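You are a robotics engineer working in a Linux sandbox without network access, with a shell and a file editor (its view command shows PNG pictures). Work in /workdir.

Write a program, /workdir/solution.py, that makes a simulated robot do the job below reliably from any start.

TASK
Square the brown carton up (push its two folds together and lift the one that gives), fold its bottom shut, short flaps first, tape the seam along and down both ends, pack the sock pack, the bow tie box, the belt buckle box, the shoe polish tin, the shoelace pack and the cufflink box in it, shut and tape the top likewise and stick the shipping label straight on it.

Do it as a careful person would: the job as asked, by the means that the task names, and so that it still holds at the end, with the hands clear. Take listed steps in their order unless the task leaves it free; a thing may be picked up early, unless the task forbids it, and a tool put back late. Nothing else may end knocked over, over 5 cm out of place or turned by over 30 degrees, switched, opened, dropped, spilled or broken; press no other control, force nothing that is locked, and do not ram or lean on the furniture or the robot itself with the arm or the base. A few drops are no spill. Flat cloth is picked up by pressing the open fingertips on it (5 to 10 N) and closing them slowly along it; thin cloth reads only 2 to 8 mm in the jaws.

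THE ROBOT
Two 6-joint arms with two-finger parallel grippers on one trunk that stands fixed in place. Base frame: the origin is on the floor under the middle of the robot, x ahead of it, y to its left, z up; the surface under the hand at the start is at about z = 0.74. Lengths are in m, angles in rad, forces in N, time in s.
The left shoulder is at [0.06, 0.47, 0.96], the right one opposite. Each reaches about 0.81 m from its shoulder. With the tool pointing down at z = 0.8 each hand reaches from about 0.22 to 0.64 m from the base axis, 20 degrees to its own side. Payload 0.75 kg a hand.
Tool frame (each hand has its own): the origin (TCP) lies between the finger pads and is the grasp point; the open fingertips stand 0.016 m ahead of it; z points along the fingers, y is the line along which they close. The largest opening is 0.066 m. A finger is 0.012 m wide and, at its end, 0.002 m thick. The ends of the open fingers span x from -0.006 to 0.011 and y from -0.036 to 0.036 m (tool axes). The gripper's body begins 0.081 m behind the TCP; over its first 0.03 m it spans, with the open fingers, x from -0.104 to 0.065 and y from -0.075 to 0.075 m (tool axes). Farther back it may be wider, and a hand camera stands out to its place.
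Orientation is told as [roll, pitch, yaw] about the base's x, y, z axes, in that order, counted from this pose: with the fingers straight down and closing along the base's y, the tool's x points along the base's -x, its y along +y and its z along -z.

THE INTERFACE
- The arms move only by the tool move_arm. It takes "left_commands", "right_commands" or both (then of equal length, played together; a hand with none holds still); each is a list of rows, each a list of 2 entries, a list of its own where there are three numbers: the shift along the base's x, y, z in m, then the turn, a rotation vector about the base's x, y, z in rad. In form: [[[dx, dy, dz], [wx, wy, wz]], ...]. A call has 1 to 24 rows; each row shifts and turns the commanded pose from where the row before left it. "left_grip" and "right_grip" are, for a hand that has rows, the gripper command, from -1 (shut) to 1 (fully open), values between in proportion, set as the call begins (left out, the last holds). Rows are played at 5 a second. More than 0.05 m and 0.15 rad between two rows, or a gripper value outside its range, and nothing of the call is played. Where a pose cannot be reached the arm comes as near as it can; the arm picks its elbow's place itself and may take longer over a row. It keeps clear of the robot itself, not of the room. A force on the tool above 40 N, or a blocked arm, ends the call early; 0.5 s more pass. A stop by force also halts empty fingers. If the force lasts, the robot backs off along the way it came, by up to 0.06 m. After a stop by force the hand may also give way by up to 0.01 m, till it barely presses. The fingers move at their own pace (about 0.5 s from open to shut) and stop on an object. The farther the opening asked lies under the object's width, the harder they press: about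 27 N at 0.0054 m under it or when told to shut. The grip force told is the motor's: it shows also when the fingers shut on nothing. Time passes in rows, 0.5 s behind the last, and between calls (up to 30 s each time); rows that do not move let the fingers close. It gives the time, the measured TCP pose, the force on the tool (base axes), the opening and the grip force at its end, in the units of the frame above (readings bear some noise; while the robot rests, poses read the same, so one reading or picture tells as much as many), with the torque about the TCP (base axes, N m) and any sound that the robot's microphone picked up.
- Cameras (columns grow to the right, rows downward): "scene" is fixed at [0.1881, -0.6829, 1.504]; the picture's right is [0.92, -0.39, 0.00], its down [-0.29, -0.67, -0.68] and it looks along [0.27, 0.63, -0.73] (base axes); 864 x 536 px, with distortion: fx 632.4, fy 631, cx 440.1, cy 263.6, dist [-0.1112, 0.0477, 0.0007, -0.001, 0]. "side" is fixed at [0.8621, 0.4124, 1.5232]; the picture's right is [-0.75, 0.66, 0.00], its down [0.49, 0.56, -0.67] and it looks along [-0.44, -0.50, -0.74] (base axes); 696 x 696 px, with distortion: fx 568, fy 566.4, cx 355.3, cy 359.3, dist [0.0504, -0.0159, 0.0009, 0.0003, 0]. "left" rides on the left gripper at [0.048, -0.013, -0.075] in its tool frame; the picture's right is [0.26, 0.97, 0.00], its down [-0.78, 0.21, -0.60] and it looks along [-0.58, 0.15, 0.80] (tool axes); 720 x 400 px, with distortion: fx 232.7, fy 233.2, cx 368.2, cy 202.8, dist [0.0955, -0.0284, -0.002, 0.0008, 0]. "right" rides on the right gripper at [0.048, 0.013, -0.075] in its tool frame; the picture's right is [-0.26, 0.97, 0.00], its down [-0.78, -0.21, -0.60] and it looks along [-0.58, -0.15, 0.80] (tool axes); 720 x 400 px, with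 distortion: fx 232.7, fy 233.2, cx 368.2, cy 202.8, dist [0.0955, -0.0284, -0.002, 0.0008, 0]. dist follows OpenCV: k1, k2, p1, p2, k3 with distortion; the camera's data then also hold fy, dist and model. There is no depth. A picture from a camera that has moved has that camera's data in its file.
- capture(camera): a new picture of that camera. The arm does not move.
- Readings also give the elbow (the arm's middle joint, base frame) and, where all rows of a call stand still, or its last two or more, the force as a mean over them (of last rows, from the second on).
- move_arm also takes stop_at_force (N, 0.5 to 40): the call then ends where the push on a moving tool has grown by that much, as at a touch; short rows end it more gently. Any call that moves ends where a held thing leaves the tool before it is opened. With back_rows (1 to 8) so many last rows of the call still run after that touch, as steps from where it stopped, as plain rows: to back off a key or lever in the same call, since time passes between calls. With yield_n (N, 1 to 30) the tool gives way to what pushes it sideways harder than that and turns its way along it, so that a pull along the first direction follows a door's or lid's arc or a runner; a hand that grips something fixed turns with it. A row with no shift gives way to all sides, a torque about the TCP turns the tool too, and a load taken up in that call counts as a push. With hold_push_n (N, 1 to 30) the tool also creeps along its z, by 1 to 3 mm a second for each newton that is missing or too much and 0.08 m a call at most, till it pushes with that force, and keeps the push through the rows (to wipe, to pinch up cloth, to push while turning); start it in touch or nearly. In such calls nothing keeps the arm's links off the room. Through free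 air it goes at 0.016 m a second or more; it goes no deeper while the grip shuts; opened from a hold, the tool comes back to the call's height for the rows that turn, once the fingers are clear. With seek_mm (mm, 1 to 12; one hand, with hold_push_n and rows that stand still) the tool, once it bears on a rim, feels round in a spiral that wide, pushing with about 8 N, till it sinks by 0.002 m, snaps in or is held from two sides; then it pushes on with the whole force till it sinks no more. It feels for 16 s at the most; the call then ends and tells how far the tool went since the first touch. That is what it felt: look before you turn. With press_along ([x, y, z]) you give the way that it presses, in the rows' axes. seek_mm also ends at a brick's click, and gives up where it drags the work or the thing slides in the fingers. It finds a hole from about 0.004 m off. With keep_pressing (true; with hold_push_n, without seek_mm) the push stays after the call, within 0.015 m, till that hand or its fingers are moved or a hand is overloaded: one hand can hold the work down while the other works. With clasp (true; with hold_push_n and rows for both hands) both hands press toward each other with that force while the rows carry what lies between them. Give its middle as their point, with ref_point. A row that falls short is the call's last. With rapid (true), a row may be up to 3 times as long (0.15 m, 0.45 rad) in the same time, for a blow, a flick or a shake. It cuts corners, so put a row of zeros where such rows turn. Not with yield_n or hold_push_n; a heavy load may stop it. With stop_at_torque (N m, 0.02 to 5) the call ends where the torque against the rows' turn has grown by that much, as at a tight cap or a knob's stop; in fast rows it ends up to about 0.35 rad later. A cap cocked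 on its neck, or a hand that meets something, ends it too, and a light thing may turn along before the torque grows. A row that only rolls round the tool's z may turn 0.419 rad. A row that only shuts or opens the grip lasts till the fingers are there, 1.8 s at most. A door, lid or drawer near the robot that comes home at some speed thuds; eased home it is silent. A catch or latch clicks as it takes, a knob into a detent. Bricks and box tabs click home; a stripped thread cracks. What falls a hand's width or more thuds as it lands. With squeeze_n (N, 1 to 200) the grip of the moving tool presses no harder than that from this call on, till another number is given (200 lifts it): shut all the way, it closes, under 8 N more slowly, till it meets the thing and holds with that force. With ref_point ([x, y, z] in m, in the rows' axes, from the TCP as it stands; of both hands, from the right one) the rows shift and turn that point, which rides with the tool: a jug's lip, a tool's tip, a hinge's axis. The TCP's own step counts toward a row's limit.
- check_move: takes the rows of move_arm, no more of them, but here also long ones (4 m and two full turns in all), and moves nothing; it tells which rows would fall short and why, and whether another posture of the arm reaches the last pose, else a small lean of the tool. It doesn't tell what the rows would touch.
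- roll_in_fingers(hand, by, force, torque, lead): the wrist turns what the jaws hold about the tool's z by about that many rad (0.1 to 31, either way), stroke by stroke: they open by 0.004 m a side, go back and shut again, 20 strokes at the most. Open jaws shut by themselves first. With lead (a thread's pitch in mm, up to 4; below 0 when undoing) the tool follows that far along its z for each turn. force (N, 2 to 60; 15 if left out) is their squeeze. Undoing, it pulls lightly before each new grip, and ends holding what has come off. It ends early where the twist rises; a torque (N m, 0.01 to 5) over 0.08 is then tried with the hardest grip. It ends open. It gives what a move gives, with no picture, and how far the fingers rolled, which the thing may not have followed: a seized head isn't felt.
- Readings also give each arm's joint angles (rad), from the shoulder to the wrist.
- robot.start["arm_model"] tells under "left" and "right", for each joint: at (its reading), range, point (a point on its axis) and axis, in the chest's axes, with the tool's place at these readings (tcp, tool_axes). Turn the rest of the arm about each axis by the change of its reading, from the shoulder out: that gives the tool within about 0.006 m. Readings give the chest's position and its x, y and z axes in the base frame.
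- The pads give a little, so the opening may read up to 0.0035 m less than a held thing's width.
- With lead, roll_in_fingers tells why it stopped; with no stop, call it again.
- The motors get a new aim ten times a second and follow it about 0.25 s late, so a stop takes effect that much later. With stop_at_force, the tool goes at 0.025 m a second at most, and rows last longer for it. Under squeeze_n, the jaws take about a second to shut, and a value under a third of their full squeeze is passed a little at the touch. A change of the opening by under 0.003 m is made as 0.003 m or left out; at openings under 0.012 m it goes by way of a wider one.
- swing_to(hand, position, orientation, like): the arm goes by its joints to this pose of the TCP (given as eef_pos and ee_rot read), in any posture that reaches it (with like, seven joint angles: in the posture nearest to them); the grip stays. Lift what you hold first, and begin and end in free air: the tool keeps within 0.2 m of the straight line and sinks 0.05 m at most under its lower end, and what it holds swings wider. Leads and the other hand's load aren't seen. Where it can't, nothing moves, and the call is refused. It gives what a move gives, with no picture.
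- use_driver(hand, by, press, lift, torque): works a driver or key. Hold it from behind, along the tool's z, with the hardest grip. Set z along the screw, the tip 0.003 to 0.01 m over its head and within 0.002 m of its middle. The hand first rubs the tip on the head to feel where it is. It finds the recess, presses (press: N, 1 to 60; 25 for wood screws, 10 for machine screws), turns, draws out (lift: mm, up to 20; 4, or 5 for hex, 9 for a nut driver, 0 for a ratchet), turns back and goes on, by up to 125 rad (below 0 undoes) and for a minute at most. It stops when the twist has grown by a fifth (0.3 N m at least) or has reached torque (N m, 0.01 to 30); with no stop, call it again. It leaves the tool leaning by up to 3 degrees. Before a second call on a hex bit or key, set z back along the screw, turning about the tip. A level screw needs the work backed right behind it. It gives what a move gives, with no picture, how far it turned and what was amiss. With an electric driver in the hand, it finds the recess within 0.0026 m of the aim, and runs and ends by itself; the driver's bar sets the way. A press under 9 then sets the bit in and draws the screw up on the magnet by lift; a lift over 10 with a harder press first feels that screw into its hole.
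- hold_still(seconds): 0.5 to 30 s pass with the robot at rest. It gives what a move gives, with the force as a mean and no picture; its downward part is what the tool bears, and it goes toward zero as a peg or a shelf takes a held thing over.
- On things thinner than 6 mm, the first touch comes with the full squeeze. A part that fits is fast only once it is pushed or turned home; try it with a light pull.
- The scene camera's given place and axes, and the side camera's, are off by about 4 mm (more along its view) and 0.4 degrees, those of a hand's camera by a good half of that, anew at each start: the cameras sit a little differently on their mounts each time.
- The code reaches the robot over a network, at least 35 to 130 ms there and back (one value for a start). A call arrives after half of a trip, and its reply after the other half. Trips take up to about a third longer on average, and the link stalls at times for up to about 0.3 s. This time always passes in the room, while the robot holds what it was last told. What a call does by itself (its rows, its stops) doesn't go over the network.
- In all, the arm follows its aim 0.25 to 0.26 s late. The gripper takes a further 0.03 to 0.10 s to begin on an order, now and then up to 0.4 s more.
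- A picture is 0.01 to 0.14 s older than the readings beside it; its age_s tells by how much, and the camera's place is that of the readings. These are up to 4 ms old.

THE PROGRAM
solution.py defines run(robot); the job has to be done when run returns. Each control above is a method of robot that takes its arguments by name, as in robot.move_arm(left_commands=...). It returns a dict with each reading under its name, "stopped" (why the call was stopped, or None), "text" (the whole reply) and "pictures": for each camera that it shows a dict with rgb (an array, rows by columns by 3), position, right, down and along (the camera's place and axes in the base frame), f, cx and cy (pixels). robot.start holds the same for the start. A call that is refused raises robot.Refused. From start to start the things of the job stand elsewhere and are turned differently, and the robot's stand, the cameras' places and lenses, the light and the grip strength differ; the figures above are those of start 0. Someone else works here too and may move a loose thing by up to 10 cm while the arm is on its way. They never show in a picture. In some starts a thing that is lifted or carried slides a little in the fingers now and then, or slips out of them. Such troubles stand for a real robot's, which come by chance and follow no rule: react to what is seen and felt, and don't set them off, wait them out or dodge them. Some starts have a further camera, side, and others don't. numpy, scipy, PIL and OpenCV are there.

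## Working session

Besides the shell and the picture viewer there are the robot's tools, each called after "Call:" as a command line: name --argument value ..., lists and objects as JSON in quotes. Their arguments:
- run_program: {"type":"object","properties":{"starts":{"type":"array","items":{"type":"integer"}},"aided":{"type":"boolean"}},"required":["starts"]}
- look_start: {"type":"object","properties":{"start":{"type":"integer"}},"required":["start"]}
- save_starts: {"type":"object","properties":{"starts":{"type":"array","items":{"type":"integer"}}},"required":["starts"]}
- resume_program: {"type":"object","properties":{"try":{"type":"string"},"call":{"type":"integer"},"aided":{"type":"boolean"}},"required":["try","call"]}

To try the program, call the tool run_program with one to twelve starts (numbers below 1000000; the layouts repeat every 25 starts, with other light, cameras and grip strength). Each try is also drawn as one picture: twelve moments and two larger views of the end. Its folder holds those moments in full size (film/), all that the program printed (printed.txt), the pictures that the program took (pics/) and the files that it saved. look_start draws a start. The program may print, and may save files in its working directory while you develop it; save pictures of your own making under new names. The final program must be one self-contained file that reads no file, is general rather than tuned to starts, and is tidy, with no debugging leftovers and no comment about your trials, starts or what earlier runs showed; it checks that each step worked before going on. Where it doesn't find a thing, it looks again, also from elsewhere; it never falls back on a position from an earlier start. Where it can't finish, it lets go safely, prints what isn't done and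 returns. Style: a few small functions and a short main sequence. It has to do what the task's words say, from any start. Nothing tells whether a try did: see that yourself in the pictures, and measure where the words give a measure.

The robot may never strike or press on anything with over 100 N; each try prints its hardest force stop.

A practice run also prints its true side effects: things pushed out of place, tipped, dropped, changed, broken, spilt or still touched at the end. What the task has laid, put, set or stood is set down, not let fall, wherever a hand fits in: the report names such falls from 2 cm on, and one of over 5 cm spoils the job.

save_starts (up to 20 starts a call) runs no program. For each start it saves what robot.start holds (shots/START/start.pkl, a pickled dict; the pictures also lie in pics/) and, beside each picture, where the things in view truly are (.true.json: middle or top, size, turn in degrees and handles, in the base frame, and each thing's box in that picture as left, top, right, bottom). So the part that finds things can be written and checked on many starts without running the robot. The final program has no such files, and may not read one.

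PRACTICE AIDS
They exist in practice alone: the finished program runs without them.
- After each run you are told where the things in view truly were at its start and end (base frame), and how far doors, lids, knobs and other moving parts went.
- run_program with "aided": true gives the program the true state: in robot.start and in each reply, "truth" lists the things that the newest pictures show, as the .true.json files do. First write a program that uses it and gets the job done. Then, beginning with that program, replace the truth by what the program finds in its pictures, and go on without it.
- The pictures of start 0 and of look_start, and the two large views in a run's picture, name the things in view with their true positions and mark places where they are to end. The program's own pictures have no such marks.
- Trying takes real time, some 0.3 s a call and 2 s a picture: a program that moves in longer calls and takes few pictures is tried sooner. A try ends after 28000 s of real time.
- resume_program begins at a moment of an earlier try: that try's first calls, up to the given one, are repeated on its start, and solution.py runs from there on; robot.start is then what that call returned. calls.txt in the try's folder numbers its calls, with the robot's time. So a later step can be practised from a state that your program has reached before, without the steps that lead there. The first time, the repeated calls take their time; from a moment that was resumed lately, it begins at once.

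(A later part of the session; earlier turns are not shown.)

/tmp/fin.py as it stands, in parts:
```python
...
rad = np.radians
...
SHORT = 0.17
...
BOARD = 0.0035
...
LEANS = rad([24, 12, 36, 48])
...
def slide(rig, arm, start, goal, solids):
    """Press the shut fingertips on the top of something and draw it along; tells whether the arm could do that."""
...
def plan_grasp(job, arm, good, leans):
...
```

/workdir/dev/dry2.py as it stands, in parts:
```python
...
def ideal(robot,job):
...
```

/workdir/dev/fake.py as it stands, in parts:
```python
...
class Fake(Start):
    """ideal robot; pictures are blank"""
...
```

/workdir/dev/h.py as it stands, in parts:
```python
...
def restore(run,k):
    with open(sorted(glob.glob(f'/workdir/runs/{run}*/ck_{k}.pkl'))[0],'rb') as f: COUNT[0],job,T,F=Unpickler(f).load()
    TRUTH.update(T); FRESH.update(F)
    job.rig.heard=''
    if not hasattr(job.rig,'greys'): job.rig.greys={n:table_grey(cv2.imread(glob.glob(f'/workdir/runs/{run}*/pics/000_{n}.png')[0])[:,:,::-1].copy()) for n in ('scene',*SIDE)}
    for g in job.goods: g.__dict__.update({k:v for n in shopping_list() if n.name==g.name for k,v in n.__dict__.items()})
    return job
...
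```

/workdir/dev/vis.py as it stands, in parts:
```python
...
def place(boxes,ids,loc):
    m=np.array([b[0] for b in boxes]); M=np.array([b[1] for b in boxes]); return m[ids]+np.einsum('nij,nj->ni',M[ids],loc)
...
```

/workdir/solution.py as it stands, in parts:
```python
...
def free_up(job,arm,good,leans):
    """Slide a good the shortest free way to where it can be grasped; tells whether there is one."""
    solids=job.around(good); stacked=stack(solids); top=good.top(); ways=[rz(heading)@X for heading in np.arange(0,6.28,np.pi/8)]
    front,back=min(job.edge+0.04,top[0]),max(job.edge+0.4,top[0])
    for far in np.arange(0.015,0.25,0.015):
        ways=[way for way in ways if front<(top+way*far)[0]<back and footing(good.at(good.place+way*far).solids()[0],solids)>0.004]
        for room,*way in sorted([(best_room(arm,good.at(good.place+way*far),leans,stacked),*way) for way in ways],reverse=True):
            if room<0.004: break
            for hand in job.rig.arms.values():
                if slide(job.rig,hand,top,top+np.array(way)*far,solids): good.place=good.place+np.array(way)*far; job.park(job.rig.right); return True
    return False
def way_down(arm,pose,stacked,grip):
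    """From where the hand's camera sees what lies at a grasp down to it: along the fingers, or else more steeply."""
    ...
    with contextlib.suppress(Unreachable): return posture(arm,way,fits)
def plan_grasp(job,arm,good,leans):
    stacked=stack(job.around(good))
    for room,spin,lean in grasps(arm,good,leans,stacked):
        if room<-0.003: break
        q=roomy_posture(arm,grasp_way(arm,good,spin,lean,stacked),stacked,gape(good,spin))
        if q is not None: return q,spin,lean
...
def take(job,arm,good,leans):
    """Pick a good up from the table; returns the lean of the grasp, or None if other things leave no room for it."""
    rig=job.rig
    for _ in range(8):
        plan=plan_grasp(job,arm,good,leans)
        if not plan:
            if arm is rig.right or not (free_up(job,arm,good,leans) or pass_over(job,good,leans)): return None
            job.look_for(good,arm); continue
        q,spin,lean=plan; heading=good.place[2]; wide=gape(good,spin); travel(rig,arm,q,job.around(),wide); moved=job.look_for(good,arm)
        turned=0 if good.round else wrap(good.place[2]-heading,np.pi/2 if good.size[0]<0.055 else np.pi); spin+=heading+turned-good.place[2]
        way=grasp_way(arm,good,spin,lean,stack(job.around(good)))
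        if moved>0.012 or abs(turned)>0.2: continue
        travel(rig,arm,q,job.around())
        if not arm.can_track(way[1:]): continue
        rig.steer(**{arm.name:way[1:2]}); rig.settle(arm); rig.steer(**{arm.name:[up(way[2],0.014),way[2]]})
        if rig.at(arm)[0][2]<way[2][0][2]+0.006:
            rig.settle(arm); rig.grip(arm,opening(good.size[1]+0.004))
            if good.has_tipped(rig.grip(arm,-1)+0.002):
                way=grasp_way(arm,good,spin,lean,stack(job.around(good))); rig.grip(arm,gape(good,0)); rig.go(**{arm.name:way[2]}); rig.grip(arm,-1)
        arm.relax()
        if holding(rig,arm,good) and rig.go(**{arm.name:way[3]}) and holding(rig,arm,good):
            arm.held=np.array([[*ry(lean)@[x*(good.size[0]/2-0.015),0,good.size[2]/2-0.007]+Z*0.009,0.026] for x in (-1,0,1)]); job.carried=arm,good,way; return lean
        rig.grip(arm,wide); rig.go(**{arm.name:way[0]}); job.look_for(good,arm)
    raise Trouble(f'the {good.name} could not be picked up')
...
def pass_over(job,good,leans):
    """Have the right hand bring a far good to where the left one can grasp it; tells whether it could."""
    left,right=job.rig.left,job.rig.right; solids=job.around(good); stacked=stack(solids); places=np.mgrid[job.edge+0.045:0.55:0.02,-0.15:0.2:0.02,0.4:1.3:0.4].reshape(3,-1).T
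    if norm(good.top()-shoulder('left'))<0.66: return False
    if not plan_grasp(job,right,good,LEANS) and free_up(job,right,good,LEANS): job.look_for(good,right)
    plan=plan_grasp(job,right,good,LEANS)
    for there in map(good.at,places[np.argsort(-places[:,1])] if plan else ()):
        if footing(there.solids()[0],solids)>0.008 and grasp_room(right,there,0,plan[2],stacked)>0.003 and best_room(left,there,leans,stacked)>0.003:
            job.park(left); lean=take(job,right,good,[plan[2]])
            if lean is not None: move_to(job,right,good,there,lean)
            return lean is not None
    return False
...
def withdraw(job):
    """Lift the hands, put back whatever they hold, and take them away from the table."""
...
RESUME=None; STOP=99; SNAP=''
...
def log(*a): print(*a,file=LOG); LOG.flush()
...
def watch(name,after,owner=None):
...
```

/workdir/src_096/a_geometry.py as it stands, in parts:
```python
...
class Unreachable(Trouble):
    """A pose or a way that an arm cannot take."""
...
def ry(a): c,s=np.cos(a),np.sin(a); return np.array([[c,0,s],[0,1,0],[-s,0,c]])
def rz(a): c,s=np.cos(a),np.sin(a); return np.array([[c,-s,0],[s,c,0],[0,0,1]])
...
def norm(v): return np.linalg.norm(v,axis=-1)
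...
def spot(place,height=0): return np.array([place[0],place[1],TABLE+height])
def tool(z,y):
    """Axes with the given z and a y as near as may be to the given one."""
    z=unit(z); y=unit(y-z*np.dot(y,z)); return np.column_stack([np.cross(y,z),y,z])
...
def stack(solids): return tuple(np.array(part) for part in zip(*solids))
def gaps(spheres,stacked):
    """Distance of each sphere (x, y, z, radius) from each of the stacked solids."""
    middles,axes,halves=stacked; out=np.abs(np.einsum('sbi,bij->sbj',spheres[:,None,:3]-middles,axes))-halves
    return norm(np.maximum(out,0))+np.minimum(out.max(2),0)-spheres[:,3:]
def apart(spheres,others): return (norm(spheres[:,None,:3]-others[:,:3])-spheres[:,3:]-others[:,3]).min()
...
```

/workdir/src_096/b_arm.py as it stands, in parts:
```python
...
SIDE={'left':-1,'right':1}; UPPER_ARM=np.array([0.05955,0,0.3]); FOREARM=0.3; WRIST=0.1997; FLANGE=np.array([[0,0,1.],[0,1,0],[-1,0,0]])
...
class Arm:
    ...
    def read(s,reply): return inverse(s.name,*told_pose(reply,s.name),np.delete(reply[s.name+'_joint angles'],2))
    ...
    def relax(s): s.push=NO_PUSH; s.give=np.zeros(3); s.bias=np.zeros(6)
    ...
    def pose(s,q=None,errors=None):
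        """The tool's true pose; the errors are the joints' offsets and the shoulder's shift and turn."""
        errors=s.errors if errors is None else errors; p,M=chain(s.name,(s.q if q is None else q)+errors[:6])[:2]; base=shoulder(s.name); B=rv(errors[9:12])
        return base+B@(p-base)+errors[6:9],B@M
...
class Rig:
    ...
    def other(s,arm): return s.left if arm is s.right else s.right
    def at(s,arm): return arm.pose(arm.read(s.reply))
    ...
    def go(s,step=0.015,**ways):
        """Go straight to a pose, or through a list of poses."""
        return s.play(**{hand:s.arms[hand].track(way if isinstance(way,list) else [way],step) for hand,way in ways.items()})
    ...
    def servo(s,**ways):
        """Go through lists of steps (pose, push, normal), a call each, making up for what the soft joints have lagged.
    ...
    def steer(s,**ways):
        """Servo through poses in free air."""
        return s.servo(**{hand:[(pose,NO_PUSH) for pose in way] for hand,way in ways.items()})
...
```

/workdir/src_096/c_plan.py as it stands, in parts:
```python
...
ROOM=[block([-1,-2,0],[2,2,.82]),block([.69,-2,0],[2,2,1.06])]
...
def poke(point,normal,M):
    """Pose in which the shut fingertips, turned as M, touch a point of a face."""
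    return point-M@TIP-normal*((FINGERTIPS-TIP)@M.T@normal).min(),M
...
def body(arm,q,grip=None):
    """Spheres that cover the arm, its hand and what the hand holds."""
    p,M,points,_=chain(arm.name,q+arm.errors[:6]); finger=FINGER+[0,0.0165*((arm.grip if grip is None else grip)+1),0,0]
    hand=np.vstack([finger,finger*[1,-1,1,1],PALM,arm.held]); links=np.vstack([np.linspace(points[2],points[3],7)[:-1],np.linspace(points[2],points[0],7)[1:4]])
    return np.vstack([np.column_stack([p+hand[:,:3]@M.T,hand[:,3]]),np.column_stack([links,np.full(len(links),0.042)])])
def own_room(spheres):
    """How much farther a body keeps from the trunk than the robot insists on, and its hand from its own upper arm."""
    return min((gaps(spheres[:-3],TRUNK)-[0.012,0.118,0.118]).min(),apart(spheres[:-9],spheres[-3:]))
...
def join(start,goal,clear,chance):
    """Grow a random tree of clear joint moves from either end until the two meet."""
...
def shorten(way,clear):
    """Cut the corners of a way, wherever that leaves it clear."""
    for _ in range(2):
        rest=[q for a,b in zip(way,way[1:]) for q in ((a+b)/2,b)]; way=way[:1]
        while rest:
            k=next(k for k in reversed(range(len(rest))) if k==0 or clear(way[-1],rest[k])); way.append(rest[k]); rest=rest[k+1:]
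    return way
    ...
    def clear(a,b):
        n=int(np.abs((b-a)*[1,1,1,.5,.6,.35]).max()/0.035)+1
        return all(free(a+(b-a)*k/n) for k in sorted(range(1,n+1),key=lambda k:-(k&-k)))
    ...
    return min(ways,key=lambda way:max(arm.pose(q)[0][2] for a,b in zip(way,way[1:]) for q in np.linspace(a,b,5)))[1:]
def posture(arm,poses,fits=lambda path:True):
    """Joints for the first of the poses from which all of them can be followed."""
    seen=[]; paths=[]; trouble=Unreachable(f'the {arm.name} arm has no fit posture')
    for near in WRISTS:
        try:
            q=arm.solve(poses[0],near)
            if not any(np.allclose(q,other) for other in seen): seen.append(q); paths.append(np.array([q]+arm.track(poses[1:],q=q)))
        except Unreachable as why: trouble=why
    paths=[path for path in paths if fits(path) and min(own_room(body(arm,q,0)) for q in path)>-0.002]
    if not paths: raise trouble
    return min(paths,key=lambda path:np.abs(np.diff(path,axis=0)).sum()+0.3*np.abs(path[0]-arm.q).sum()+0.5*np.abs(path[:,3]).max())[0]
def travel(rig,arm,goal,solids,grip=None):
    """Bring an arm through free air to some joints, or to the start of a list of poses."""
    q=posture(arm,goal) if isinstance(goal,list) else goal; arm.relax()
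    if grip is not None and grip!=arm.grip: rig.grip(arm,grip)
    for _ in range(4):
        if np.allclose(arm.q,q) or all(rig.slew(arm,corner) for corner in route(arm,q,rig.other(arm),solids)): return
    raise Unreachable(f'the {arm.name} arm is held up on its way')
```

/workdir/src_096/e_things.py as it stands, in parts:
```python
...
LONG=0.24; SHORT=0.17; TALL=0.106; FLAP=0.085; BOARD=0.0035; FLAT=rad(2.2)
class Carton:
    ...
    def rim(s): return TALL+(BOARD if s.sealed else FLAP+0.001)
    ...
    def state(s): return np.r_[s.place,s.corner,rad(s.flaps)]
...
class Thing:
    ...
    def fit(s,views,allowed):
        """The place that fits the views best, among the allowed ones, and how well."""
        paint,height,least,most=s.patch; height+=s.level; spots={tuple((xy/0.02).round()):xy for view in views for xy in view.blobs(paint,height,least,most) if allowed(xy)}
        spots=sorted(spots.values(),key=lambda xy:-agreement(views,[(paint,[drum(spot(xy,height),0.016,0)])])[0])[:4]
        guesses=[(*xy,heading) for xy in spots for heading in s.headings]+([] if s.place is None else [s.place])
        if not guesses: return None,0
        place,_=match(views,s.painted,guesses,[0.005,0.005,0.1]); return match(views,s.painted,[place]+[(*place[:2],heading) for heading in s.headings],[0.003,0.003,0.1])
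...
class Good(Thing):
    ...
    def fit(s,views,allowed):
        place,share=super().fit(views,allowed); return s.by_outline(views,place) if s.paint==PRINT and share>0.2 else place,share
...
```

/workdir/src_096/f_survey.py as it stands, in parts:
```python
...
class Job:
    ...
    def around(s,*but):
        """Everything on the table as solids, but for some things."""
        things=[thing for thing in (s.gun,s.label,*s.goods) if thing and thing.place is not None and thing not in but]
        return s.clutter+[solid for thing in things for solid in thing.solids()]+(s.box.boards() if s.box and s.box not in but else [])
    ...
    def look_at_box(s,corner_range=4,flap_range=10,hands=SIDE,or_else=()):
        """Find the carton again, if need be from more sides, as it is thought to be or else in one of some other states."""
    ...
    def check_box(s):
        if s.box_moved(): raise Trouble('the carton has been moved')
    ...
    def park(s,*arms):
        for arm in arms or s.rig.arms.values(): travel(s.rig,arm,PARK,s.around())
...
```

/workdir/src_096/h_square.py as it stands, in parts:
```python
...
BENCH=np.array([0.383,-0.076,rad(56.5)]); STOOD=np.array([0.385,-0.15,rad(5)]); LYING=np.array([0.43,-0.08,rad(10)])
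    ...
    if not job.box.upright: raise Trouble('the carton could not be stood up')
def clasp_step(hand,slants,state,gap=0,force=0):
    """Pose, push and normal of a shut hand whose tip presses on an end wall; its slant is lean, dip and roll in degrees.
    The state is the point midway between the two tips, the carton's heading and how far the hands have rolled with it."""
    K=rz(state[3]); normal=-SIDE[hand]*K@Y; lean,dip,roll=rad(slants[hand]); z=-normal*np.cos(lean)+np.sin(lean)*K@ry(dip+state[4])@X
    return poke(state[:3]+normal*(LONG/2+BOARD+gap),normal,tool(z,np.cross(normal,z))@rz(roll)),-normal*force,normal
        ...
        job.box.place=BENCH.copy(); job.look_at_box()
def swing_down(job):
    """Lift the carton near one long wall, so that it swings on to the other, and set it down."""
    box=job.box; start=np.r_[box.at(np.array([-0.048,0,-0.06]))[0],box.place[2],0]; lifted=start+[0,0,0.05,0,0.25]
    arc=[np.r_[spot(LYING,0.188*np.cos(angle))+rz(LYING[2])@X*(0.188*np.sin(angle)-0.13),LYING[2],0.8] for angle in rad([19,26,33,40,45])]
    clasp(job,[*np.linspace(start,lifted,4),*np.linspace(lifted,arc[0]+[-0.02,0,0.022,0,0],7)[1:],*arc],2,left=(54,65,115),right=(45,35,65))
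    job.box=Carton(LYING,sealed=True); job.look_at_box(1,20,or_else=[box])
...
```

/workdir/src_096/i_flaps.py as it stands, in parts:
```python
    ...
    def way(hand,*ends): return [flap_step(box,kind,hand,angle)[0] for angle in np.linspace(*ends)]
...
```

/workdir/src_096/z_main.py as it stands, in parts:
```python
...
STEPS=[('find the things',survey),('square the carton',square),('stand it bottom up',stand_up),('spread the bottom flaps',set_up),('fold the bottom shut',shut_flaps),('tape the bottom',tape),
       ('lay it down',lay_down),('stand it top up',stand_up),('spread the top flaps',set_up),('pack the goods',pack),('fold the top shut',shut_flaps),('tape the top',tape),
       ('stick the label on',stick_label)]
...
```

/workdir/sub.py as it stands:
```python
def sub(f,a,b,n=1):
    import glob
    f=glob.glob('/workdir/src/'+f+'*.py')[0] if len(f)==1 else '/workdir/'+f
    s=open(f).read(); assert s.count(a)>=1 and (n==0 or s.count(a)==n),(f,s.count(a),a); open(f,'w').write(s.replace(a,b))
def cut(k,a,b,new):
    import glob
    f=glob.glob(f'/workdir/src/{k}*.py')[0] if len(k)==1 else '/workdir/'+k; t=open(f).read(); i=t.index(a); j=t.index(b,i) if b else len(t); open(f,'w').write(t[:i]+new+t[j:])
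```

```bash
cd /workdir && cp final_096.py solution.py && cat dev/h.py && cat dev/dry5.py && cat dev/dry3.py && cat dev/fake.py && ls runs | tail -30
```

```text
# ---- dev harness
import sys, os, pickle, json, glob, time, traceback
LOG=open('log.txt','w'); np.set_printoptions(precision=3,suppress=True,linewidth=220); deg=np.degrees
def log(*a): print(*a,file=LOG); LOG.flush()
TRUTH={}; FRESH={}; COUNT=[0]; _call=Rig.call
def _logged(s,name,**kw):
    try: r=_call(s,name,**kw)
    except s.robot.Refused as e: COUNT[0]+=1; log(COUNT[0],'!! refused',name,str(e)[:150]); raise
    COUNT[0]+=1
    for t in r.get('truth',[]): TRUTH[t['name']]=t; FRESH[t['name']]=COUNT[0]
    for h,a in s.arms.items():
        if h+'_commands' in kw or kw.get('hand')==h:
            q=a.read(r); p,M=a.pose(q); p0,M0=a.pose()
            log(COUNT[0],name[0],h[0],'at',p,'err',np.round((p-p0)*1000).astype(int),'rot',np.round(turn_of(M@M0.T)*1000).astype(int),'push',np.round(a.push,1),'w',r[h+'_width'],'q',np.round(q,2),'F',r[h+'_force'])
    extra=[l for l in r['text'].split('\n') if l and not l.startswith(('left_','right_','chest','clock','left joints allow','right joints allow','stops so far'))]
    if extra==['heard: rip']: log('   rip')
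    elif extra: log('   !!',COUNT[0],str(extra)[:200])
    return r
Rig.call=_logged
def now(n): return TRUTH[n] if n in TRUTH and COUNT[0]-FRESH[n]<25 else None
def true_box():
    f=lambda *ns:' '.join(('%.0f'%now('brown carton '+n)['now'] if now('brown carton '+n) else '.') for n in ns); c=now('brown carton'); W=('front','left','back','right')
    return f"{c and (c['centre'],c['yaw'],c['tilt'])} wall {f('right wall')} bot {f(*[w+' bottom flap' for w in W])} top {f(*[w+' top flap' for w in W])}"
def watch(name,after,owner=None):
    f=getattr(owner,name) if owner else globals().get(name)
    if f is None: return
    def g(*a,**k):
        t=time.process_time(); out=f(*a,**k)
        try: after(out,time.process_time()-t,*a,**k)
        except Exception as e: log('## watch failed',name,repr(e))
        return out
    setattr(owner,name,g) if owner else globals().__setitem__(name,g)
SHARE=[0]
watch('fit_outline',lambda out,t,*a:SHARE.__setitem__(0,out[1]))
def box_error(box):
    c=now('brown carton')
    if not c: return ''
    m=min((b[0] for b in box.boards()[::6]),key=lambda m:norm(m-c['centre'])); return f"ERR {np.round((m-c['centre'])*1000).astype(int)} {wrap(deg(box.place[2])-c['yaw']-90,180):.1f}"
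watch('find',lambda out,t,box,views,*a:log('##',COUNT[0],'box',int(out),'U' if box.upright else 'L',f'{SHARE[0]:.2f} {t:.0f}s',box.place[:2],f'{deg(box.place[2]):.1f} c{deg(box.corner):.0f}',np.round(box.flaps).astype(int),box_error(box),'|',true_box()),Carton)
watch('calibrate',lambda out,t,rig,box,views:log('##',COUNT[0],'cal',out,f'{SHARE[0]:.2f} {t:.0f}s n={len(views)}',box.place,box_error(box),'\n',*[f'{np.round(e*1000).astype(int)}\n' for e in (rig.left.errors,rig.right.errors,rig.scene_errors)]))
if os.path.exists('/workdir/dev/h2.py'): exec(open('/workdir/dev/h2.py').read())
class Pickler(pickle.Pickler):
    def persistent_id(s,o):
        if isinstance(o,type) and o.__name__ in globals() and globals()[o.__name__] is o and o.__name__!='Rotation': return o.__name__
class Unpickler(pickle.Unpickler):
    def persistent_load(s,n): return globals()[n]
def checkpoint(job,k):
    rig=job.rig; robot,reply=rig.robot,rig.reply; rig.robot=None; rig.reply={a:b for a,b in reply.items() if a!='pictures'}; views=job.__dict__.pop('views',None)
    with open(f'ck_{k}.pkl','wb') as f: Pickler(f).dump((COUNT[0],job,TRUTH,FRESH))
    rig.robot,rig.reply=robot,reply
def restore(run,k):
    with open(sorted(glob.glob(f'/workdir/runs/{run}*/ck_{k}.pkl'))[0],'rb') as f: COUNT[0],job,T,F=Unpickler(f).load()
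    TRUTH.update(T); FRESH.update(F)
    job.rig.heard=''
    if not hasattr(job.rig,'greys'): job.rig.greys={n:table_grey(cv2.imread(glob.glob(f'/workdir/runs/{run}*/pics/000_{n}.png')[0])[:,:,::-1].copy()) for n in ('scene',*SIDE)}
    for g in job.goods: g.__dict__.update({k:v for n in shopping_list() if n.name==g.name for k,v in n.__dict__.items()})
    return job
_shoot=Rig.shoot; SHOTS=[]
def _kept(s,name):
    r=s.robot.capture(camera=name); COUNT[0]+=1; log(COUNT[0],'capture',name); c=r['pictures'][name]
    for t in r.get('truth',[]): TRUTH[t['name']]=t; FRESH[t['name']]=COUNT[0]
    with open('shots.pkl','ab') as f: pickle.dump((COUNT[0],name,{k:w for k,w in s.reply.items() if k not in('pictures','text','truth')},{k:w for k,w in c.items() if k!='rgb'},int(c['rgb'][::7,::7].sum()),r.get('truth',[])),f)
    return View(s,name,c)
Rig.shoot=_kept
_play=Rig.play
def _snapped(s,**paths):
    out=_play(s,**paths); f=sys._getframe(1); names=[]
    while f: names.append(f.f_code.co_name); f=f.f_back
    if SNAP and SNAP.split(':')[0] in names and not {'travel','look_at_box','look_for'}&set(names):
        for cam in (SNAP.split(':')[1:] or ['scene']): s.shoot(cam)
        log('#t',COUNT[0],true_box())
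    return out
Rig.play=_snapped
def run(robot):
    first=0
    if RESUME: job=restore(*RESUME); job.rig.robot=robot; first=RESUME[1]
    else: job=Job(robot)
    t0=time.time()
    for k in range(first,min(len(STEPS),STOP)):
        name,step=STEPS[k]; checkpoint(job,k); log('## STEP',k,name,'at call',COUNT[0],f'{time.time()-t0:.0f}s')
        try: do(job,step)
        except Exception as e:
            log('## FAILED',k,name,repr(e),'\n',''.join(traceback.format_exc().splitlines(True)[-14:])); print('FAILED',k,name,repr(e)); checkpoint(job,'fail')
            if 'dry' in os.getcwd(): raise
            for n in ('scene','left','right'): job.rig.shoot(n)
            withdraw(job); return
    checkpoint(job,k+1); STOP>50 and withdraw(job); log('## END at call',COUNT[0],f'{time.time()-t0:.0f}s'); print('done',k)
"""a third party moves a good by up to 10 cm: dry5.py STEP N RUN..."""
import sys; ARGS=sys.argv[1:]; sys.argv=sys.argv[:1]; __name__='x'; exec(open('/workdir/dev/dry2.py').read())
po=pass_over
def pass_over(*a): out=po(*a); out and NOTES.append('pass'); return out
step=int(ARGS[0])
for run in ARGS[2:]:
  run,_,only=run.partition(':')
  for seed in ([int(only)] if only else range(int(ARGS[1]))):
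    rng=np.random.default_rng([seed,int(run.split('start')[1])])
    k=int(run.split('start')[1])%25; job=restore(run,step); robot=Fake(k); job.rig.robot=robot; robot.rig=job.rig; ideal(robot,job); NOTES.clear(); out='ok'; t=time.time()
    n=rng.integers(6); good=job.goods[n]
    if step==9: job.packed,job.goods=job.goods[:n],job.goods[n:]
    for _ in range(200):
        there=good.at(good.place+rz(rng.uniform(0,6.28))@X*rng.uniform(0.05,0.1),0)
        if job.edge+0.025<there.place[0]<0.72 and footing(there.solids()[0],job.around(good))>0.006: break
    else: continue
    good.place,good.level=there.place,0; p0=good.place.copy(); before=good.solids()
    try: stow(job,good) if step==9 else STEPS[step][1](job)
    except Trouble as e: out=f'{e} @'+'>'.join(f.name for f in traceback.extract_tb(e.__traceback__)[1:6]); cv2.imwrite(f'/tmp/off/fail{k}_{seed}.png',plan_view(job,before,0.0012)[:,100:900])
    print(f'{run}:{seed}',good.name,p0,out,*NOTES,f'{time.time()-t:.0f}s',flush=True)
"""ideal robot from real surveys: dry3.py RUN..."""
import sys; ARGS=sys.argv[1:]; sys.argv=sys.argv[:1]; __name__='x'; exec(open('/workdir/dev/dry2.py').read())
fp1=free_place
def free_place(job,arm,good,zone,lean):
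    t=fp1(job,arm,good,zone,lean); INFO.append('none' if not t else f"{good.name[:5]}@{t.place[0]:.2f},{t.place[1]:.2f}{'^'*(t.level>0)}:{1000*grasp_room(arm,t,0,LEAN,stack(job.around(good))):.0f}"); return t
po=pass_over
def pass_over(*a): out=po(*a); INFO.append(f'pass:{out}'); return out
for run in ARGS:
    k=int(run.split('start')[1])%25; job=restore(run,1); robot=Fake(k); job.rig.robot=robot; robot.rig=job.rig; ideal(robot,job); NOTES.clear(); INFO=[]; out='ok'; t=time.time()
    before=[s for g in job.goods for s in g.solids()]+job.box.boards()[:3]
    for n,(name,step) in list(enumerate(STEPS))[1:int(os.environ.get('LAST',99))+1]:
        try: step(job)
        except Trouble as e: out=f'{n} {e} @'+'>'.join(f.name for f in traceback.extract_tb(e.__traceback__)[1:6]); break
    im=plan_view(job,before,0.0012); cv2.imwrite(f'/tmp/off/plan{k}.png',im[:,100:900])
    print(k,run,out,'drag',NOTES.count('drag'),'slides',sum(n.startswith('slide') for n in NOTES),*INFO,f'{time.time()-t:.0f}s',flush=True)
exec(open('/workdir/dev/lib.py').read())
class Fake(Start):
    """ideal robot; pictures are blank"""
    def __init__(s,k):
        Start.__init__(s,k); s.q={h:np.delete(s.start[h+'_joint angles'],2) for h in SIDE}; s.cmd={h:told_pose(s.start,h) for h in SIDE}; s.w={h:0.066 for h in SIDE}; s.n=0; s.thing={h:0 for h in SIDE}
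    def reply(s):
        r={'stopped':None,'text':'heard: rip','clock':0,'right_grip_force':float(os.environ.get('G',20))}; s.n+=1
        for h in SIDE:
            q=s.rig.arms[h].q; p,M=chain(h,q)[:2]; r.update({h+'_eef_pos':p,h+'_ee_rot':Rotation.from_matrix(M@DOWN.T).as_euler('xyz'),h+'_joint angles':np.insert(q,2,0),h+'_width':max(s.w[h],s.thing[h]),h+'_force':[0,0,0]})
        return r
    def move_arm(s,**kw):
        for h in SIDE:
            if h+'_grip' in kw: s.w[h]=0.033*(kw[h+'_grip']+1)
        return s.reply()
    def swing_to(s,**kw): return s.reply()
    def hold_still(s,**kw): return s.reply()
    def capture(s,camera): r={}; c=dict(s.start['pictures'][camera]); c['rgb']=c['rgb'][:40,:40]; r['pictures']={camera:c}; return r
Rig.shoot=_shoot
095_start1022
095_start1023
095_start1024
095_start104
095_start115
095_start119
096_start202
096_start203
096_start204
096_start205
096_start206
096_start207
096_start208
096_start210
096_start211
096_start212
096_start213
096_start214
097_start213
097_start214
097_start215
097_start216
097_start217
097_start218
097_start219
097_start220
097_start221
097_start222
097_start223
097_start224
```

```bash
cd /workdir && cat dev/dry2.py && cat > dev/dry6.py <<'E'
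"""route statistics with the ideal robot: dry6.py RUN..."""
import sys; ARGS=sys.argv[1:]; sys.argv=sys.argv[:1]; __name__='x'; exec(open('/workdir/dev/dry2.py').read())
r0=route; STAT=[]
def route(arm,goal,other,solids):
    t=time.process_time(); way=r0(arm,goal,other,solids); t=time.process_time()-t
    qs=[q for a,b in zip([arm.q]+way,way) for q in np.linspace(a,b,int(np.abs(b-a).max()/0.02)+2)]; st=stack(ROOM[:1]+solids)
    G=np.array([gaps(body(arm,q),st)[:,1:].min(1) if solids else [1] for q in qs]); ends=np.minimum(np.minimum(G[0],G[-1]),0.025)
    f=sys._getframe(2); STAT.append((f.f_code.co_name,t,len(way),sum(np.abs(b-a).max() for a,b in zip([arm.q]+way,way)),(G.min(0)-ends).min(),max(arm.pose(q)[0][2] for q in qs)))
    return way
for run in ARGS:
    k=int(run.split('start')[1])%25; job=restore(run,1); robot=Fake(k); job.rig.robot=robot; robot.rig=job.rig; ideal(robot,job); NOTES.clear(); out='ok'; t=time.time(); STAT.clear()
    for n,(name,step) in list(enumerate(STEPS))[1:]:
        try: step(job)
        except Trouble as e: out=f'{n} {e} @'+'>'.join(f.name for f in traceback.extract_tb(e.__traceback__)[1:6]); break
    print(k,out,'routes',len(STAT),f'time {sum(s[1] for s in STAT):.0f} max {max(s[1] for s in STAT):.0f} bent {sum(s[2]>1 for s in STAT)} len {sum(s[3] for s in STAT):.0f} top {max(s[5] for s in STAT):.2f}','slow',[(s[0],round(s[1])) for s in STAT if s[1]>4],'near',[(s[0],round(s[4]*1000)) for s in STAT if s[4]<-0.007],f'{time.time()-t:.0f}s',flush=True)
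E
(OMP_NUM_THREADS=1 timeout 550 python3 dev/dry6.py 097_start213 097_start215 097_start217 > /tmp/a.txt 2>&1 &  OMP_NUM_THREADS=1 timeout 550 python3 dev/dry6.py 097_start214 097_start216 097_start218 > /tmp/b.txt 2>&1; wait); cat /tmp/a.txt /tmp/b.txt
```

```text
"""whole job with an ideal robot and perfect sight on the layouts given"""
exec(open('/workdir/dev/fake.py').read())
import warnings
THINGS=pickle.load(open('/workdir/dev/guns.pkl','rb'))
def setup(k):
    robot=Fake(k); job=Job(robot); robot.rig=job.rig; T=truth0(k); c=T['brown carton']; h=rad(c['yaw']+90); job.box=Carton([*(np.array(c['centre'])-rz(h)@Y*0.085)[:2],h]); job.box.corner=FLAT
    job.gun,job.label,job.goods=Gun(),Label(),shopping_list(); o,yaw=THINGS[k][:2]; job.gun.place=np.r_[(np.array(o)-rz(yaw)@Gun.roller)[:2],yaw]
    t=T['shipping label']; job.label.place=np.r_[t['centre'][:2],rad(t['yaw']+90)]
    for g in job.goods: t=T[g.name]; g.place=np.r_[t['centre'][:2],rad(t['yaw'])]
    sail=min((t['centre'] for f in glob.glob(f'shots/{k}/pics/*.true.json') for t in json.load(open(f))['things'] if t['name']=='small sail'),key=lambda c:c[1],default=(0.355,max(g.place[1] for g in job.goods)+0.13)); o=np.array([sail[0]-.355,sail[1]-.381,0]); job.edge=0.235+o[0]
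    job.clutter=[block(np.array(a)+o,np.array(b)+o) for a,b in [([.32,.35,.74],[.39,.52,.81]),([.475,.34,.74],[.505,.49,.83]),([.45,.58,.74],[.58,1,.85]),([.29,.61,.74],[.39,1,.78])]]
    return robot,job
class Blank:
    def __init__(s,name): s.name=name
def ideal(robot,job):
    global measure_seat,holding,slide,tape_gaps,label_skew
    tape_gaps=lambda *a:0; label_skew=lambda job:0
    Rig.shoot=lambda s,name:Blank(name); Carton.find=lambda s,*a:1; Thing.find=lambda s,*a:True; measure_seat=lambda rig:Seat(rig.right,(float(os.environ.get('SLIP',0.26)),-0.005,0)).load(); holding=lambda *a:True
    def width(s,arm):
        f=sys._getframe(1); names=[f.f_code.co_name,f.f_back.f_code.co_name]
        if names[0]=='lay_tape': robot.pry=0
        if names[0]=='feel_wall': robot.pry+=0.00006 if robot.pry<0.00025 else 0.00017
        if names[0] in ('lay_tape','roll_up','roll_down','feel_wall'): return 0.02+robot.pry
        return 0.02 if 'take_gun' in names else 0.002
    Rig.width=width
    def slide2(rig,arm,start,goal,solids):
        ok=slide0(rig,arm,start,goal,solids); drag=sys._getframe(1).f_code.co_name=='make_room'; ok and NOTES.append('drag' if drag else 'slide'+arm.name[0])
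        if ok and drag:
            b=job.box; c=spot(b.place,0.011); e=start-c; other=c-e; u=unit(goal-other); b.place=np.r_[(goal-u*0.135)[:2]-(goal-start)[:2]/2,wrap(np.arctan2(-u[0],u[1]),np.pi)]
        return ok
    slide=slide2
slide0=slide; NOTES=[]; fp0=free_place
def free_place(*a): NOTES.append('aside'); return fp0(*a)
if __name__=='__main__':
    last=int(os.environ.get('LAST',99))
    for k in map(int,sys.argv[1:] or range(25)):
        robot,job=setup(k); ideal(robot,job); NOTES.clear(); t=time.time(); out='ok'; job.park()
        for n,(name,step) in list(enumerate(STEPS))[1:last+1]:
            try: step(job)
            except Trouble as e: out=f'{n} {name}: {e} @'+'>'.join(f.name for f in traceback.extract_tb(e.__traceback__)[1:5]); break
        if out!='ok': cv2.imwrite(f'/tmp/off/plan{k}.png',plan_view(job,[area(BENCH,[-0.11,-0.145],[0.11,0.145])]))
        print(k,out,{n:NOTES.count(n) for n in set(NOTES)},robot.n,f'{time.time()-t:.0f}s',flush=True)
13 ok routes 150 time 32 max 3 bent 39 len 297 top 1.20 slow [] near [('look', -7), ('take', -20)] 83s
15 ok routes 139 time 31 max 4 bent 34 len 275 top 1.22 slow [('lay_gun', 4)] near [('look', -8), ('swing_up', -7), ('look', -7), ('take', -10)] 73s
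17 ok routes 142 time 28 max 3 bent 35 len 282 top 1.20 slow [] near [('look', -9), ('look', -9)] 81s
14 ok routes 143 time 33 max 5 bent 40 len 277 top 1.20 slow [('lay_gun', 5)] near [] 73s
16 ok routes 146 time 31 max 2 bent 35 len 288 top 1.17 slow [] near [('carry_and_spread', -7), ('carry_and_spread', -8)] 84s
18 ok routes 143 time 27 max 3 bent 36 len 281 top 1.20 slow [] near [] 68s
```

```bash
cd /workdir && python3 - <<'E'
exec(open('/workdir/sub.py').read())
cut('c','def route(','def posture(','''def route(arm,goal,other,solids):
    """Corners of a joint path to the goal that keeps clear of the solids and of the other arm; a load goes the lowest of several.
    Near an end each part of the arm may come as close to a solid as it is there, or failing that as close as any part is."""
    stacked=stack(ROOM+solids); them=body(other,other.q); chance=np.random.default_rng(0)
    def room(q):
        mine=body(arm,q); return np.r_[gaps(mine,stacked).min(pooled).ravel(),apart(mine,them)-0.015,own_room(mine)+0.015]
    def free(q): return (room(q)>=np.min([np.minimum(0.025,there-0.004+0.03*np.abs(q-end).max()) for end,there in ends],0)).all()
    def clear(a,b):
        n=int(np.abs((b-a)*[1,1,1,.5,.6,.35]).max()/0.035)+1
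        return all(free(a+(b-a)*k/n) for k in sorted(range(1,n+1),key=lambda k:-(k&-k)))
    for pooled in ((),0):
        ends=[(q,room(q)) for q in (arm.q,goal)]
        if clear(arm.q,goal): return [goal]
        ways=[shorten(way,clear) for way in (join(arm.q,goal,clear,chance) for _ in range(4 if len(arm.held) else 1)) if way]
        if ways: return min(ways,key=lambda way:max(arm.pose(q)[0][2] for a,b in zip(way,way[1:]) for q in np.linspace(a,b,5)))[1:]
    raise Unreachable('there is no free way for the arm')
''')
E
(OMP_NUM_THREADS=1 timeout 550 python3 dev/dry6.py 097_start213 097_start215 097_start217 > /tmp/a.txt 2>&1 &  OMP_NUM_THREADS=1 timeout 550 python3 dev/dry6.py 097_start214 097_start216 097_start218 > /tmp/b.txt 2>&1; wait); cat /tmp/a.txt /tmp/b.txt
```

```text
13 ok routes 150 time 33 max 3 bent 41 len 298 top 1.23 slow [] near [] 99s
15 ok routes 139 time 27 max 3 bent 36 len 275 top 1.23 slow [] near [] 87s
17 ok routes 142 time 24 max 2 bent 37 len 282 top 1.23 slow [] near [] 64s
14 ok routes 143 time 36 max 6 bent 41 len 277 top 1.20 slow [('lay_gun', 6)] near [] 109s
16 ok routes 146 time 28 max 3 bent 37 len 288 top 1.17 slow [] near [] 110s
18 ok routes 143 time 24 max 2 bent 37 len 282 top 1.20 slow [] near [] 65s
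```

```bash
cd /workdir && python3 - <<'E'
exec(open('/workdir/sub.py').read())
sub('g','''def plan_grasp(job,arm,good,leans):
    stacked=stack(job.around(good))
''','''def plan_grasp(arm,good,leans,stacked):
''')
sub('g','plan=plan_grasp(job,arm,good,leans)','plan=plan_grasp(arm,good,leans,stack(job.around(good)))')
sub('g','plan_grasp(job,right,good,LEANS)','plan_grasp(right,good,LEANS,stacked)',2)
sub('g','''            if room<0.004: break
            for hand in job.rig.arms.values():
                if slide(job.rig,hand,top,top+np.array(way)*far,solids): good.place=good.place+np.array(way)*far; job.park(job.rig.right); return True
''','''            if room<0.004: break
            there=good.at(good.place+np.array(way)*far)
            if plan_grasp(arm,there,leans,stacked) and any(slide(job.rig,hand,top,top+np.array(way)*far,solids) for hand in job.rig.arms.values()):
                good.place=there.place; job.park(job.rig.right); return True
''')
cut('h','def clasp_step(','def swing_down(','''def clasp_step(hand,span,slants,state,gap=0,force=0):
    """Pose, push and normal of a shut hand whose tip presses on one of two walls a span apart; its slant is lean, dip and roll in degrees.
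    The state is the point midway between the two tips, the heading of those walls and how far the hands have rolled with the carton."""
    K=rz(state[3]); normal=-SIDE[hand]*K@Y; lean,dip,roll=rad(slants[hand]); z=-normal*np.cos(lean)+np.sin(lean)*K@ry(dip+state[4])@X
    return poke(state[:3]+normal*(span/2+BOARD+gap),normal,tool(z,np.cross(normal,z))@rz(roll)),-normal*force,normal
def clasp(job,way,span,**slants):
    """Take the carton through some states between the fingertips of both hands."""
    rig=job.rig; steps=[(way[0],0,3)]+[(state,0,6) for state in way]
    def step(hand,*where): return clasp_step(hand,span,slants,*where)
    starts={arm:posture(arm,[step(hand,*where)[0] for where in [(way[0],0.035),*steps]]) for hand,arm in rig.arms.items()}
    for arm,q in starts.items(): travel(rig,arm,q,job.around(),-1)
    job.check_box(); rig.steer(**{hand:[step(hand,way[0],gap)[0] for gap in (0.02,0.008,0.004)] for hand in SIDE})
    rig.servo(left=[step('left',*where)[:2] for where in steps],right=[step('right',*where) for where in steps])
    rig.left.relax(); rig.right.relax(); rig.go(0.01,**{hand:step(hand,way[-1],0.035)[0] for hand in SIDE})
def on_bench(box,within=0.024): return norm((box.place-BENCH)*[1,1,0.15])<within
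def bring_back(job,fit=lambda box:True):
    """Slide the carton back to the bench, by its end walls or else by its long ones, if it has left it or does not stand fit for a purpose."""
    for _ in range(3):
        if on_bench(job.box,0.032) and fit(job.box): return
        way=np.array([np.r_[spot(place,job.box.rim()-0.045),place[2],0] for place in np.linspace(job.box.place,BENCH,6)])
        try: clasp(job,way,LONG,left=(64,90,115),right=(62,35,65))
        except Unreachable: clasp(job,way-[0,0,0,np.pi/2,0],SHORT,left=(60,40,180),right=(64,100,180))
        job.box.place=BENCH.copy(); job.look_at_box()
''')
sub('h','*arc],2,left=','*arc],LONG,left=')
E
grep -n "plan_grasp\|clasp" dev/h2.py dev/dry2.py dev/dry3.py dev/dry5.py; ./sm 097_start216; ./sm 097_start221; ls dev/x*.py; cat dev/x3.py
```

```text
== runs/097_start216 G=33.1
 [0@0] [1@74] PU PU PU SL SL [2@225] [3@255] [4@292] [5@378] seat0.23 snap g3 g0 [6@508] [7@550] [8@579] [9@614] [10@787] [11@871] seat0.03 snap snap snap snap g3 g0 [12@1000] ref skew0.10
== runs/097_start221 G=32.9
 [0@0] [1@74] PU PU PU [2@190] [3@222] [4@260] [5@346] seat0.08 snap g3 g0 [6@482] [7@525] [8@554] [9@592] [10@772] [11@857] seat0.06 snap snap snap snap g3 g0 [12@989] skew1.67
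dev/x1.py
dev/x2.py
dev/x3.py
def gun_in_hand(rig):
    t=now('blue tape gun'); p,M=rig.at(rig.right)
    return t and (t['centre'],np.round(M.T@(np.array(t['centre'])-p)*1000).astype(int),t['yaw'],t.get('tilt'))
def run(robot):
    rig=Rig(robot); right=rig.right; log(robot.start['text'][300:]); log(right.q); right.grip=-1; Seat(right).load(); right.in_step=True
    def snap():
        rig.shoot('right'); rig.shoot('scene'); log('#g',COUNT[0],gun_in_hand(rig),rig.width(right),true_box())
    snap()
    for q in np.linspace(right.q,[1.334,0.422,1.448,0.004,1.542,0.516],5)[1:]:
        ok=rig.play(right=[q]); snap()
        if not ok: return
```

```bash
cd /workdir && cat > dev/x4.py <<'E'
def displace(job,shift):
    goal=BENCH+shift; way=np.array([np.r_[spot(place,job.box.rim()-0.045),place[2],0] for place in np.linspace(job.box.place,goal,6)])
    try: clasp(job,way-[0,0,0,np.pi/2,0],SHORT,left=(60,40,180),right=(64,100,180)); how='long'
    except Unreachable: clasp(job,way,LONG,left=(64,90,115),right=(62,35,65)); how='end'
    job.box.place=goal.copy(); job.look_at_box(); log('#x',COUNT[0],'displaced by',how,shift,'off',job.box.place-goal)
watch('clasp',lambda out,t,job,way,span,**k:log('#x',COUNT[0],'clasp',span))
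def experiment(job):
    for shift in ([-0.06,0.02,0.15],[-0.04,-0.05,-0.25],[0.05,0.04,0.2]):
        try: displace(job,np.array(shift)); bring_back(job); log('#x',COUNT[0],'back off',job.box.place-BENCH)
        except Trouble as e: log('#x',COUNT[0],'trouble',e); withdraw(job); job.look_at_box(10,30)
STEPS.insert(RESUME[1],('x',experiment))
E
EXP=dev/x4.py ./mk 7 097_start221 5 && tail -3 solution.py
```

```text
        try: displace(job,np.array(shift)); bring_back(job); log('#x',COUNT[0],'back off',job.box.place-BENCH)
        except Trouble as e: log('#x',COUNT[0],'trouble',e); withdraw(job); job.look_at_box(10,30)
STEPS.insert(RESUME[1],('x',experiment))
```

Call:
resume_program --try "097_start221" --call 346 --aided true

```text
start 221: the program ran to its end; ended at 1255 s after 295 calls; force stops 0; side effects: none; picture: runs/098_start221/film.png
truly, at the start (base frame, m): brown carton middle [0.431, -0.093, 0.742], turned -87.0 degrees; sock pack middle [0.293, 0.097, 0.759], turned -100.0 degrees; brown carton inside top [0.384, -0.095, 0.828], turned -87.0 degrees; bow tie box middle [0.39, 0.114, 0.753], turned -89.0 degrees; belt buckle box middle [0.376, 0.227, 0.752], turned -101.0 degrees; shoe polish tin middle [0.463, 0.222, 0.751], turned -121.0 degrees; shoelace pack middle [0.492, 0.114, 0.75], turned -88.0 degrees; cufflink box middle [0.298, 0.201, 0.755], turned -76.0 degrees; shipping label middle [0.589, 0.131, 0.815], turned -61.0 degrees; small sail middle [0.355, 0.331, 0.779], turned -90.0 degrees; topmast middle [0.49, 0.305, 0.783], turned -70.0 degrees; small sail middle [0.355, 0.386, 0.779], turned -90.0 degrees; brown carton left bottom flap middle [0.337, -0.063, 0.749], turned to 0.0 degrees (shut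 90.0, open 0.0); brown carton front bottom flap middle [0.335, -0.098, 0.742], turned to 0.0 degrees (shut 90.0, open 0.0); topmast middle [0.49, 0.365, 0.783], turned -80.0 degrees; brown carton left wall middle [0.429, -0.058, 0.749], turned to 2.0 degrees (shut 90.0, open 0.0)
truly, at the end (base frame, m): brown carton middle [0.331, -0.148, 0.879], turned -32.0 degrees; sock pack middle [0.28, 0.121, 0.759], turned -158.0 degrees; brown carton inside top [0.377, -0.075, 0.926], turned -32.0 degrees; bow tie box middle [0.573, 0.263, 0.753], turned 3.0 degrees; belt buckle box middle [0.376, 0.227, 0.752], turned -101.0 degrees; shoe polish tin middle [0.463, 0.222, 0.751], turned -121.0 degrees; shoelace pack middle [0.485, 0.141, 0.75], turned 167.0 degrees; cufflink box middle [0.298, 0.201, 0.755], turned -76.0 degrees; shipping label middle [0.589, 0.131, 0.815], turned -61.0 degrees; lifeboat middle [0.305, 0.715, 0.748], turned -100.0 degrees; ship cabin middle [0.32, 0.865, 0.759], turned -82.0 degrees; model cannon middle [0.306, 0.582, 0.751], turned -115.0 degrees; large sail middle [0.355, 0.981, 0.784], turned -90.0 degrees; ship hull middle [0.5, 0.695, 0.791], turned -90.0 degrees; small sail middle [0.355, 0.441, 0.779], turned -90.0 degrees; sail stand middle [0.355, 1.035, 0.775], turned -90.0 degrees
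truly, parts that move: brown carton left bottom flap turns from 90 (shut) to 0 (open) degrees: 0 at the start, 0 to 164.3 on the way, 96.2 at the end; brown carton front bottom flap turns from 90 (shut) to 0 (open) degrees: 0 at the start, -38.7 to 90.5 on the way, 90.4 at the end; brown carton left wall turns from 90 (shut) to 0 (open) degrees: 2 at the start, 2 to 135 on the way, 87.9 at the end; brown carton back bottom flap turns from 90 (shut) to 0 (open) degrees: 0 at the start, -41.9 to 90.5 on the way, 90.4 at the end; brown carton back wall turns from 90 (shut) to 0 (open) degrees: 178 at the start, 45 to 178 on the way, 92.1 at the end; brown carton right bottom flap turns from 90 (shut) to 0 (open) degrees: -0 at the start, -0 to 159.7 on the way, 94.1 at the end; brown carton back top flap turns from 90 (shut) to 0 (open) degrees: 0 at the start, -3.1 to 1.6 on the way, -0 at the end; brown carton front top flap turns from 90 (shut) to 0 (open) degrees: 0 at the start, -1 to 3.1 on the way, 1.5 at the end
done 6
```

```bash
cd /workdir && grep -a "^#x\|^## \|!!" runs/098_start221/log.txt | cut -c1-220 | head -60; ./sm 098
```

```text
## STEP 5 x at call 346 0s
## 354 box 185106 U 0.79 2s [ 0.377 -0.076] 55.9 c90 [54 98 51 98] ERR [ 0 -2  0] -0.1 | ([0.328, -0.146, 0.879], -34.0, 90) wall 90 bot 52 97 52 94 top 2 . 0 .
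## 354 moved False
#x 365 clasp 0.17
## 379 box 122260 U 0.83 3s [ 0.373 -0.083] 64.0 c87 [51 98 64 98] ERR [ 5 -2  0] -0.0 | ([0.327, -0.157, 0.879], -26.0, 90) wall 88 bot 51 97 52 94 top 1 1 0 .
#x 379 displaced by long [-0.06  0.02  0.15] off [ 0.05  -0.027 -0.02 ]
#x 379 back off [-0.01  -0.007  0.13 ]
## 386 box 181838 U 0.78 3s [ 0.372 -0.083] 63.7 c87 [51 98 64 98] ERR [ 3 -2  0] -0.3 | ([0.327, -0.157, 0.879], -26.0, 90) wall 88 bot 51 97 52 94 top 1 1 0 .
## 386 moved False
#x 397 clasp 0.17
## 412 box 128409 U 0.83 3s [ 0.352 -0.144] 43.7 c88 [53 98 62 98] ERR [ 3 -2  0] -0.3 | ([0.284, -0.199, 0.879], -46.0, 90) wall 88 bot 51 97 51 94 top 1 1 0 .
#x 412 displaced by long [-0.04 -0.05 -0.25] off [ 0.009 -0.018  0.027]
## 419 box 157670 U 0.78 2s [ 0.352 -0.144] 43.4 c88 [53 98 62 98] ERR [ 3 -3  0] -0.6 | ([0.284, -0.199, 0.879], -46.0, 90) wall 88 bot 51 97 51 94 top 1 1 0 -0
## 419 moved False
#x 430 clasp 0.24
## 445 box 131952 U 0.70 3s [ 0.382 -0.073] 56.2 c87 [53 98 64 99] ERR [ 3 -2  0] 0.2 | ([0.327, -0.141, 0.879], -34.0, 90) wall 88 bot 51 96 51 94 top 0 1 . -0
#x 445 back off [-0.001  0.003 -0.006]
## 453 box 180306 U 0.81 2s [ 0.379 -0.074] 55.8 c87 [53 98 64 99] ERR [ 0 -3  0] -0.2 | ([0.327, -0.141, 0.879], -34.0, 90) wall 88 bot 51 96 51 94 top 0 1 2 -0
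## 453 moved False
#x 464 clasp 0.17
## 477 box 139155 U 0.88 3s [ 0.417 -0.032] 67.0 c87 [53 98 52 99] ERR [ 3 -2  0] -0.0 | ([0.377, -0.109, 0.879], -23.0, 90) wall 88 bot 51 96 51 94 top 0 . 1 -0
#x 477 displaced by long [0.05 0.04 0.2 ] off [-0.016  0.004 -0.017]
## 486 box 174342 U 0.82 2s [ 0.415 -0.032] 66.4 c87 [53 98 52 99] ERR [ 0 -1  0] -0.6 | ([0.377, -0.109, 0.879], -23.0, 90) wall 88 bot 51 96 51 94 top 0 1 1 -0
## 486 moved False
#x 497 clasp 0.24
## 512 box 133290 U 0.81 2s [ 0.383 -0.076] 56.9 c88 [53 98 51 99] ERR [ 3 -3  0] -0.1 | ([0.329, -0.144, 0.879], -33.0, 90) wall 88 bot 51 96 51 94 top 1 1 . -0
#x 512 back off [-0.     0.     0.007]
## STEP 6 tape the bottom at call 512 199s
## 521 hold_down True 0s
## 524 box 117358 U 0.84 2s [ 0.38  -0.077] 56.0 c88 [90 98 90 99] ERR [ 1 -1  0] -1.0 | ([0.328, -0.146, 0.879], -33.0, 90) wall 88 bot 90 96 90 94 top 1 1 -0 -0
## 524 moved False
## 530 tape gun True 0.76 0.5s [ 0.484 -0.501  6.109] ERR [ 0 -2] 1
## 540 seat [ 0.096  0.    -0.001] 0.50
## 550 feel_wall -0.11949999999999997 0s
## 551 feel_wall -0.11549999999999996 0s
## 572 roll_up True 0s
## 589 hold_down True 0s
## 602 roll_down True 1s
   !! 604 ['heard: snap']
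## 616 tape gun True 0.76 0.5s [ 0.493 -0.506  6.058] ERR [ 1 -2] 1
## 630 box 132841 U 0.86 2s [ 0.383 -0.079] 57.8 c88 [85 97 92 99] ERR [ 3 -2  0] -0.2 | ([0.331, -0.148, 0.879], -32.0, 90) wall 88 bot 90 96 90 94 top 2 1 . .
## 636 tape_gaps 3 0s
## 641 tape_gaps 0 0s
## END at call 641 354s
== runs/098_start221 G=33.0
 [5@346] [6@512] seat0.09 snap g3 g0
```

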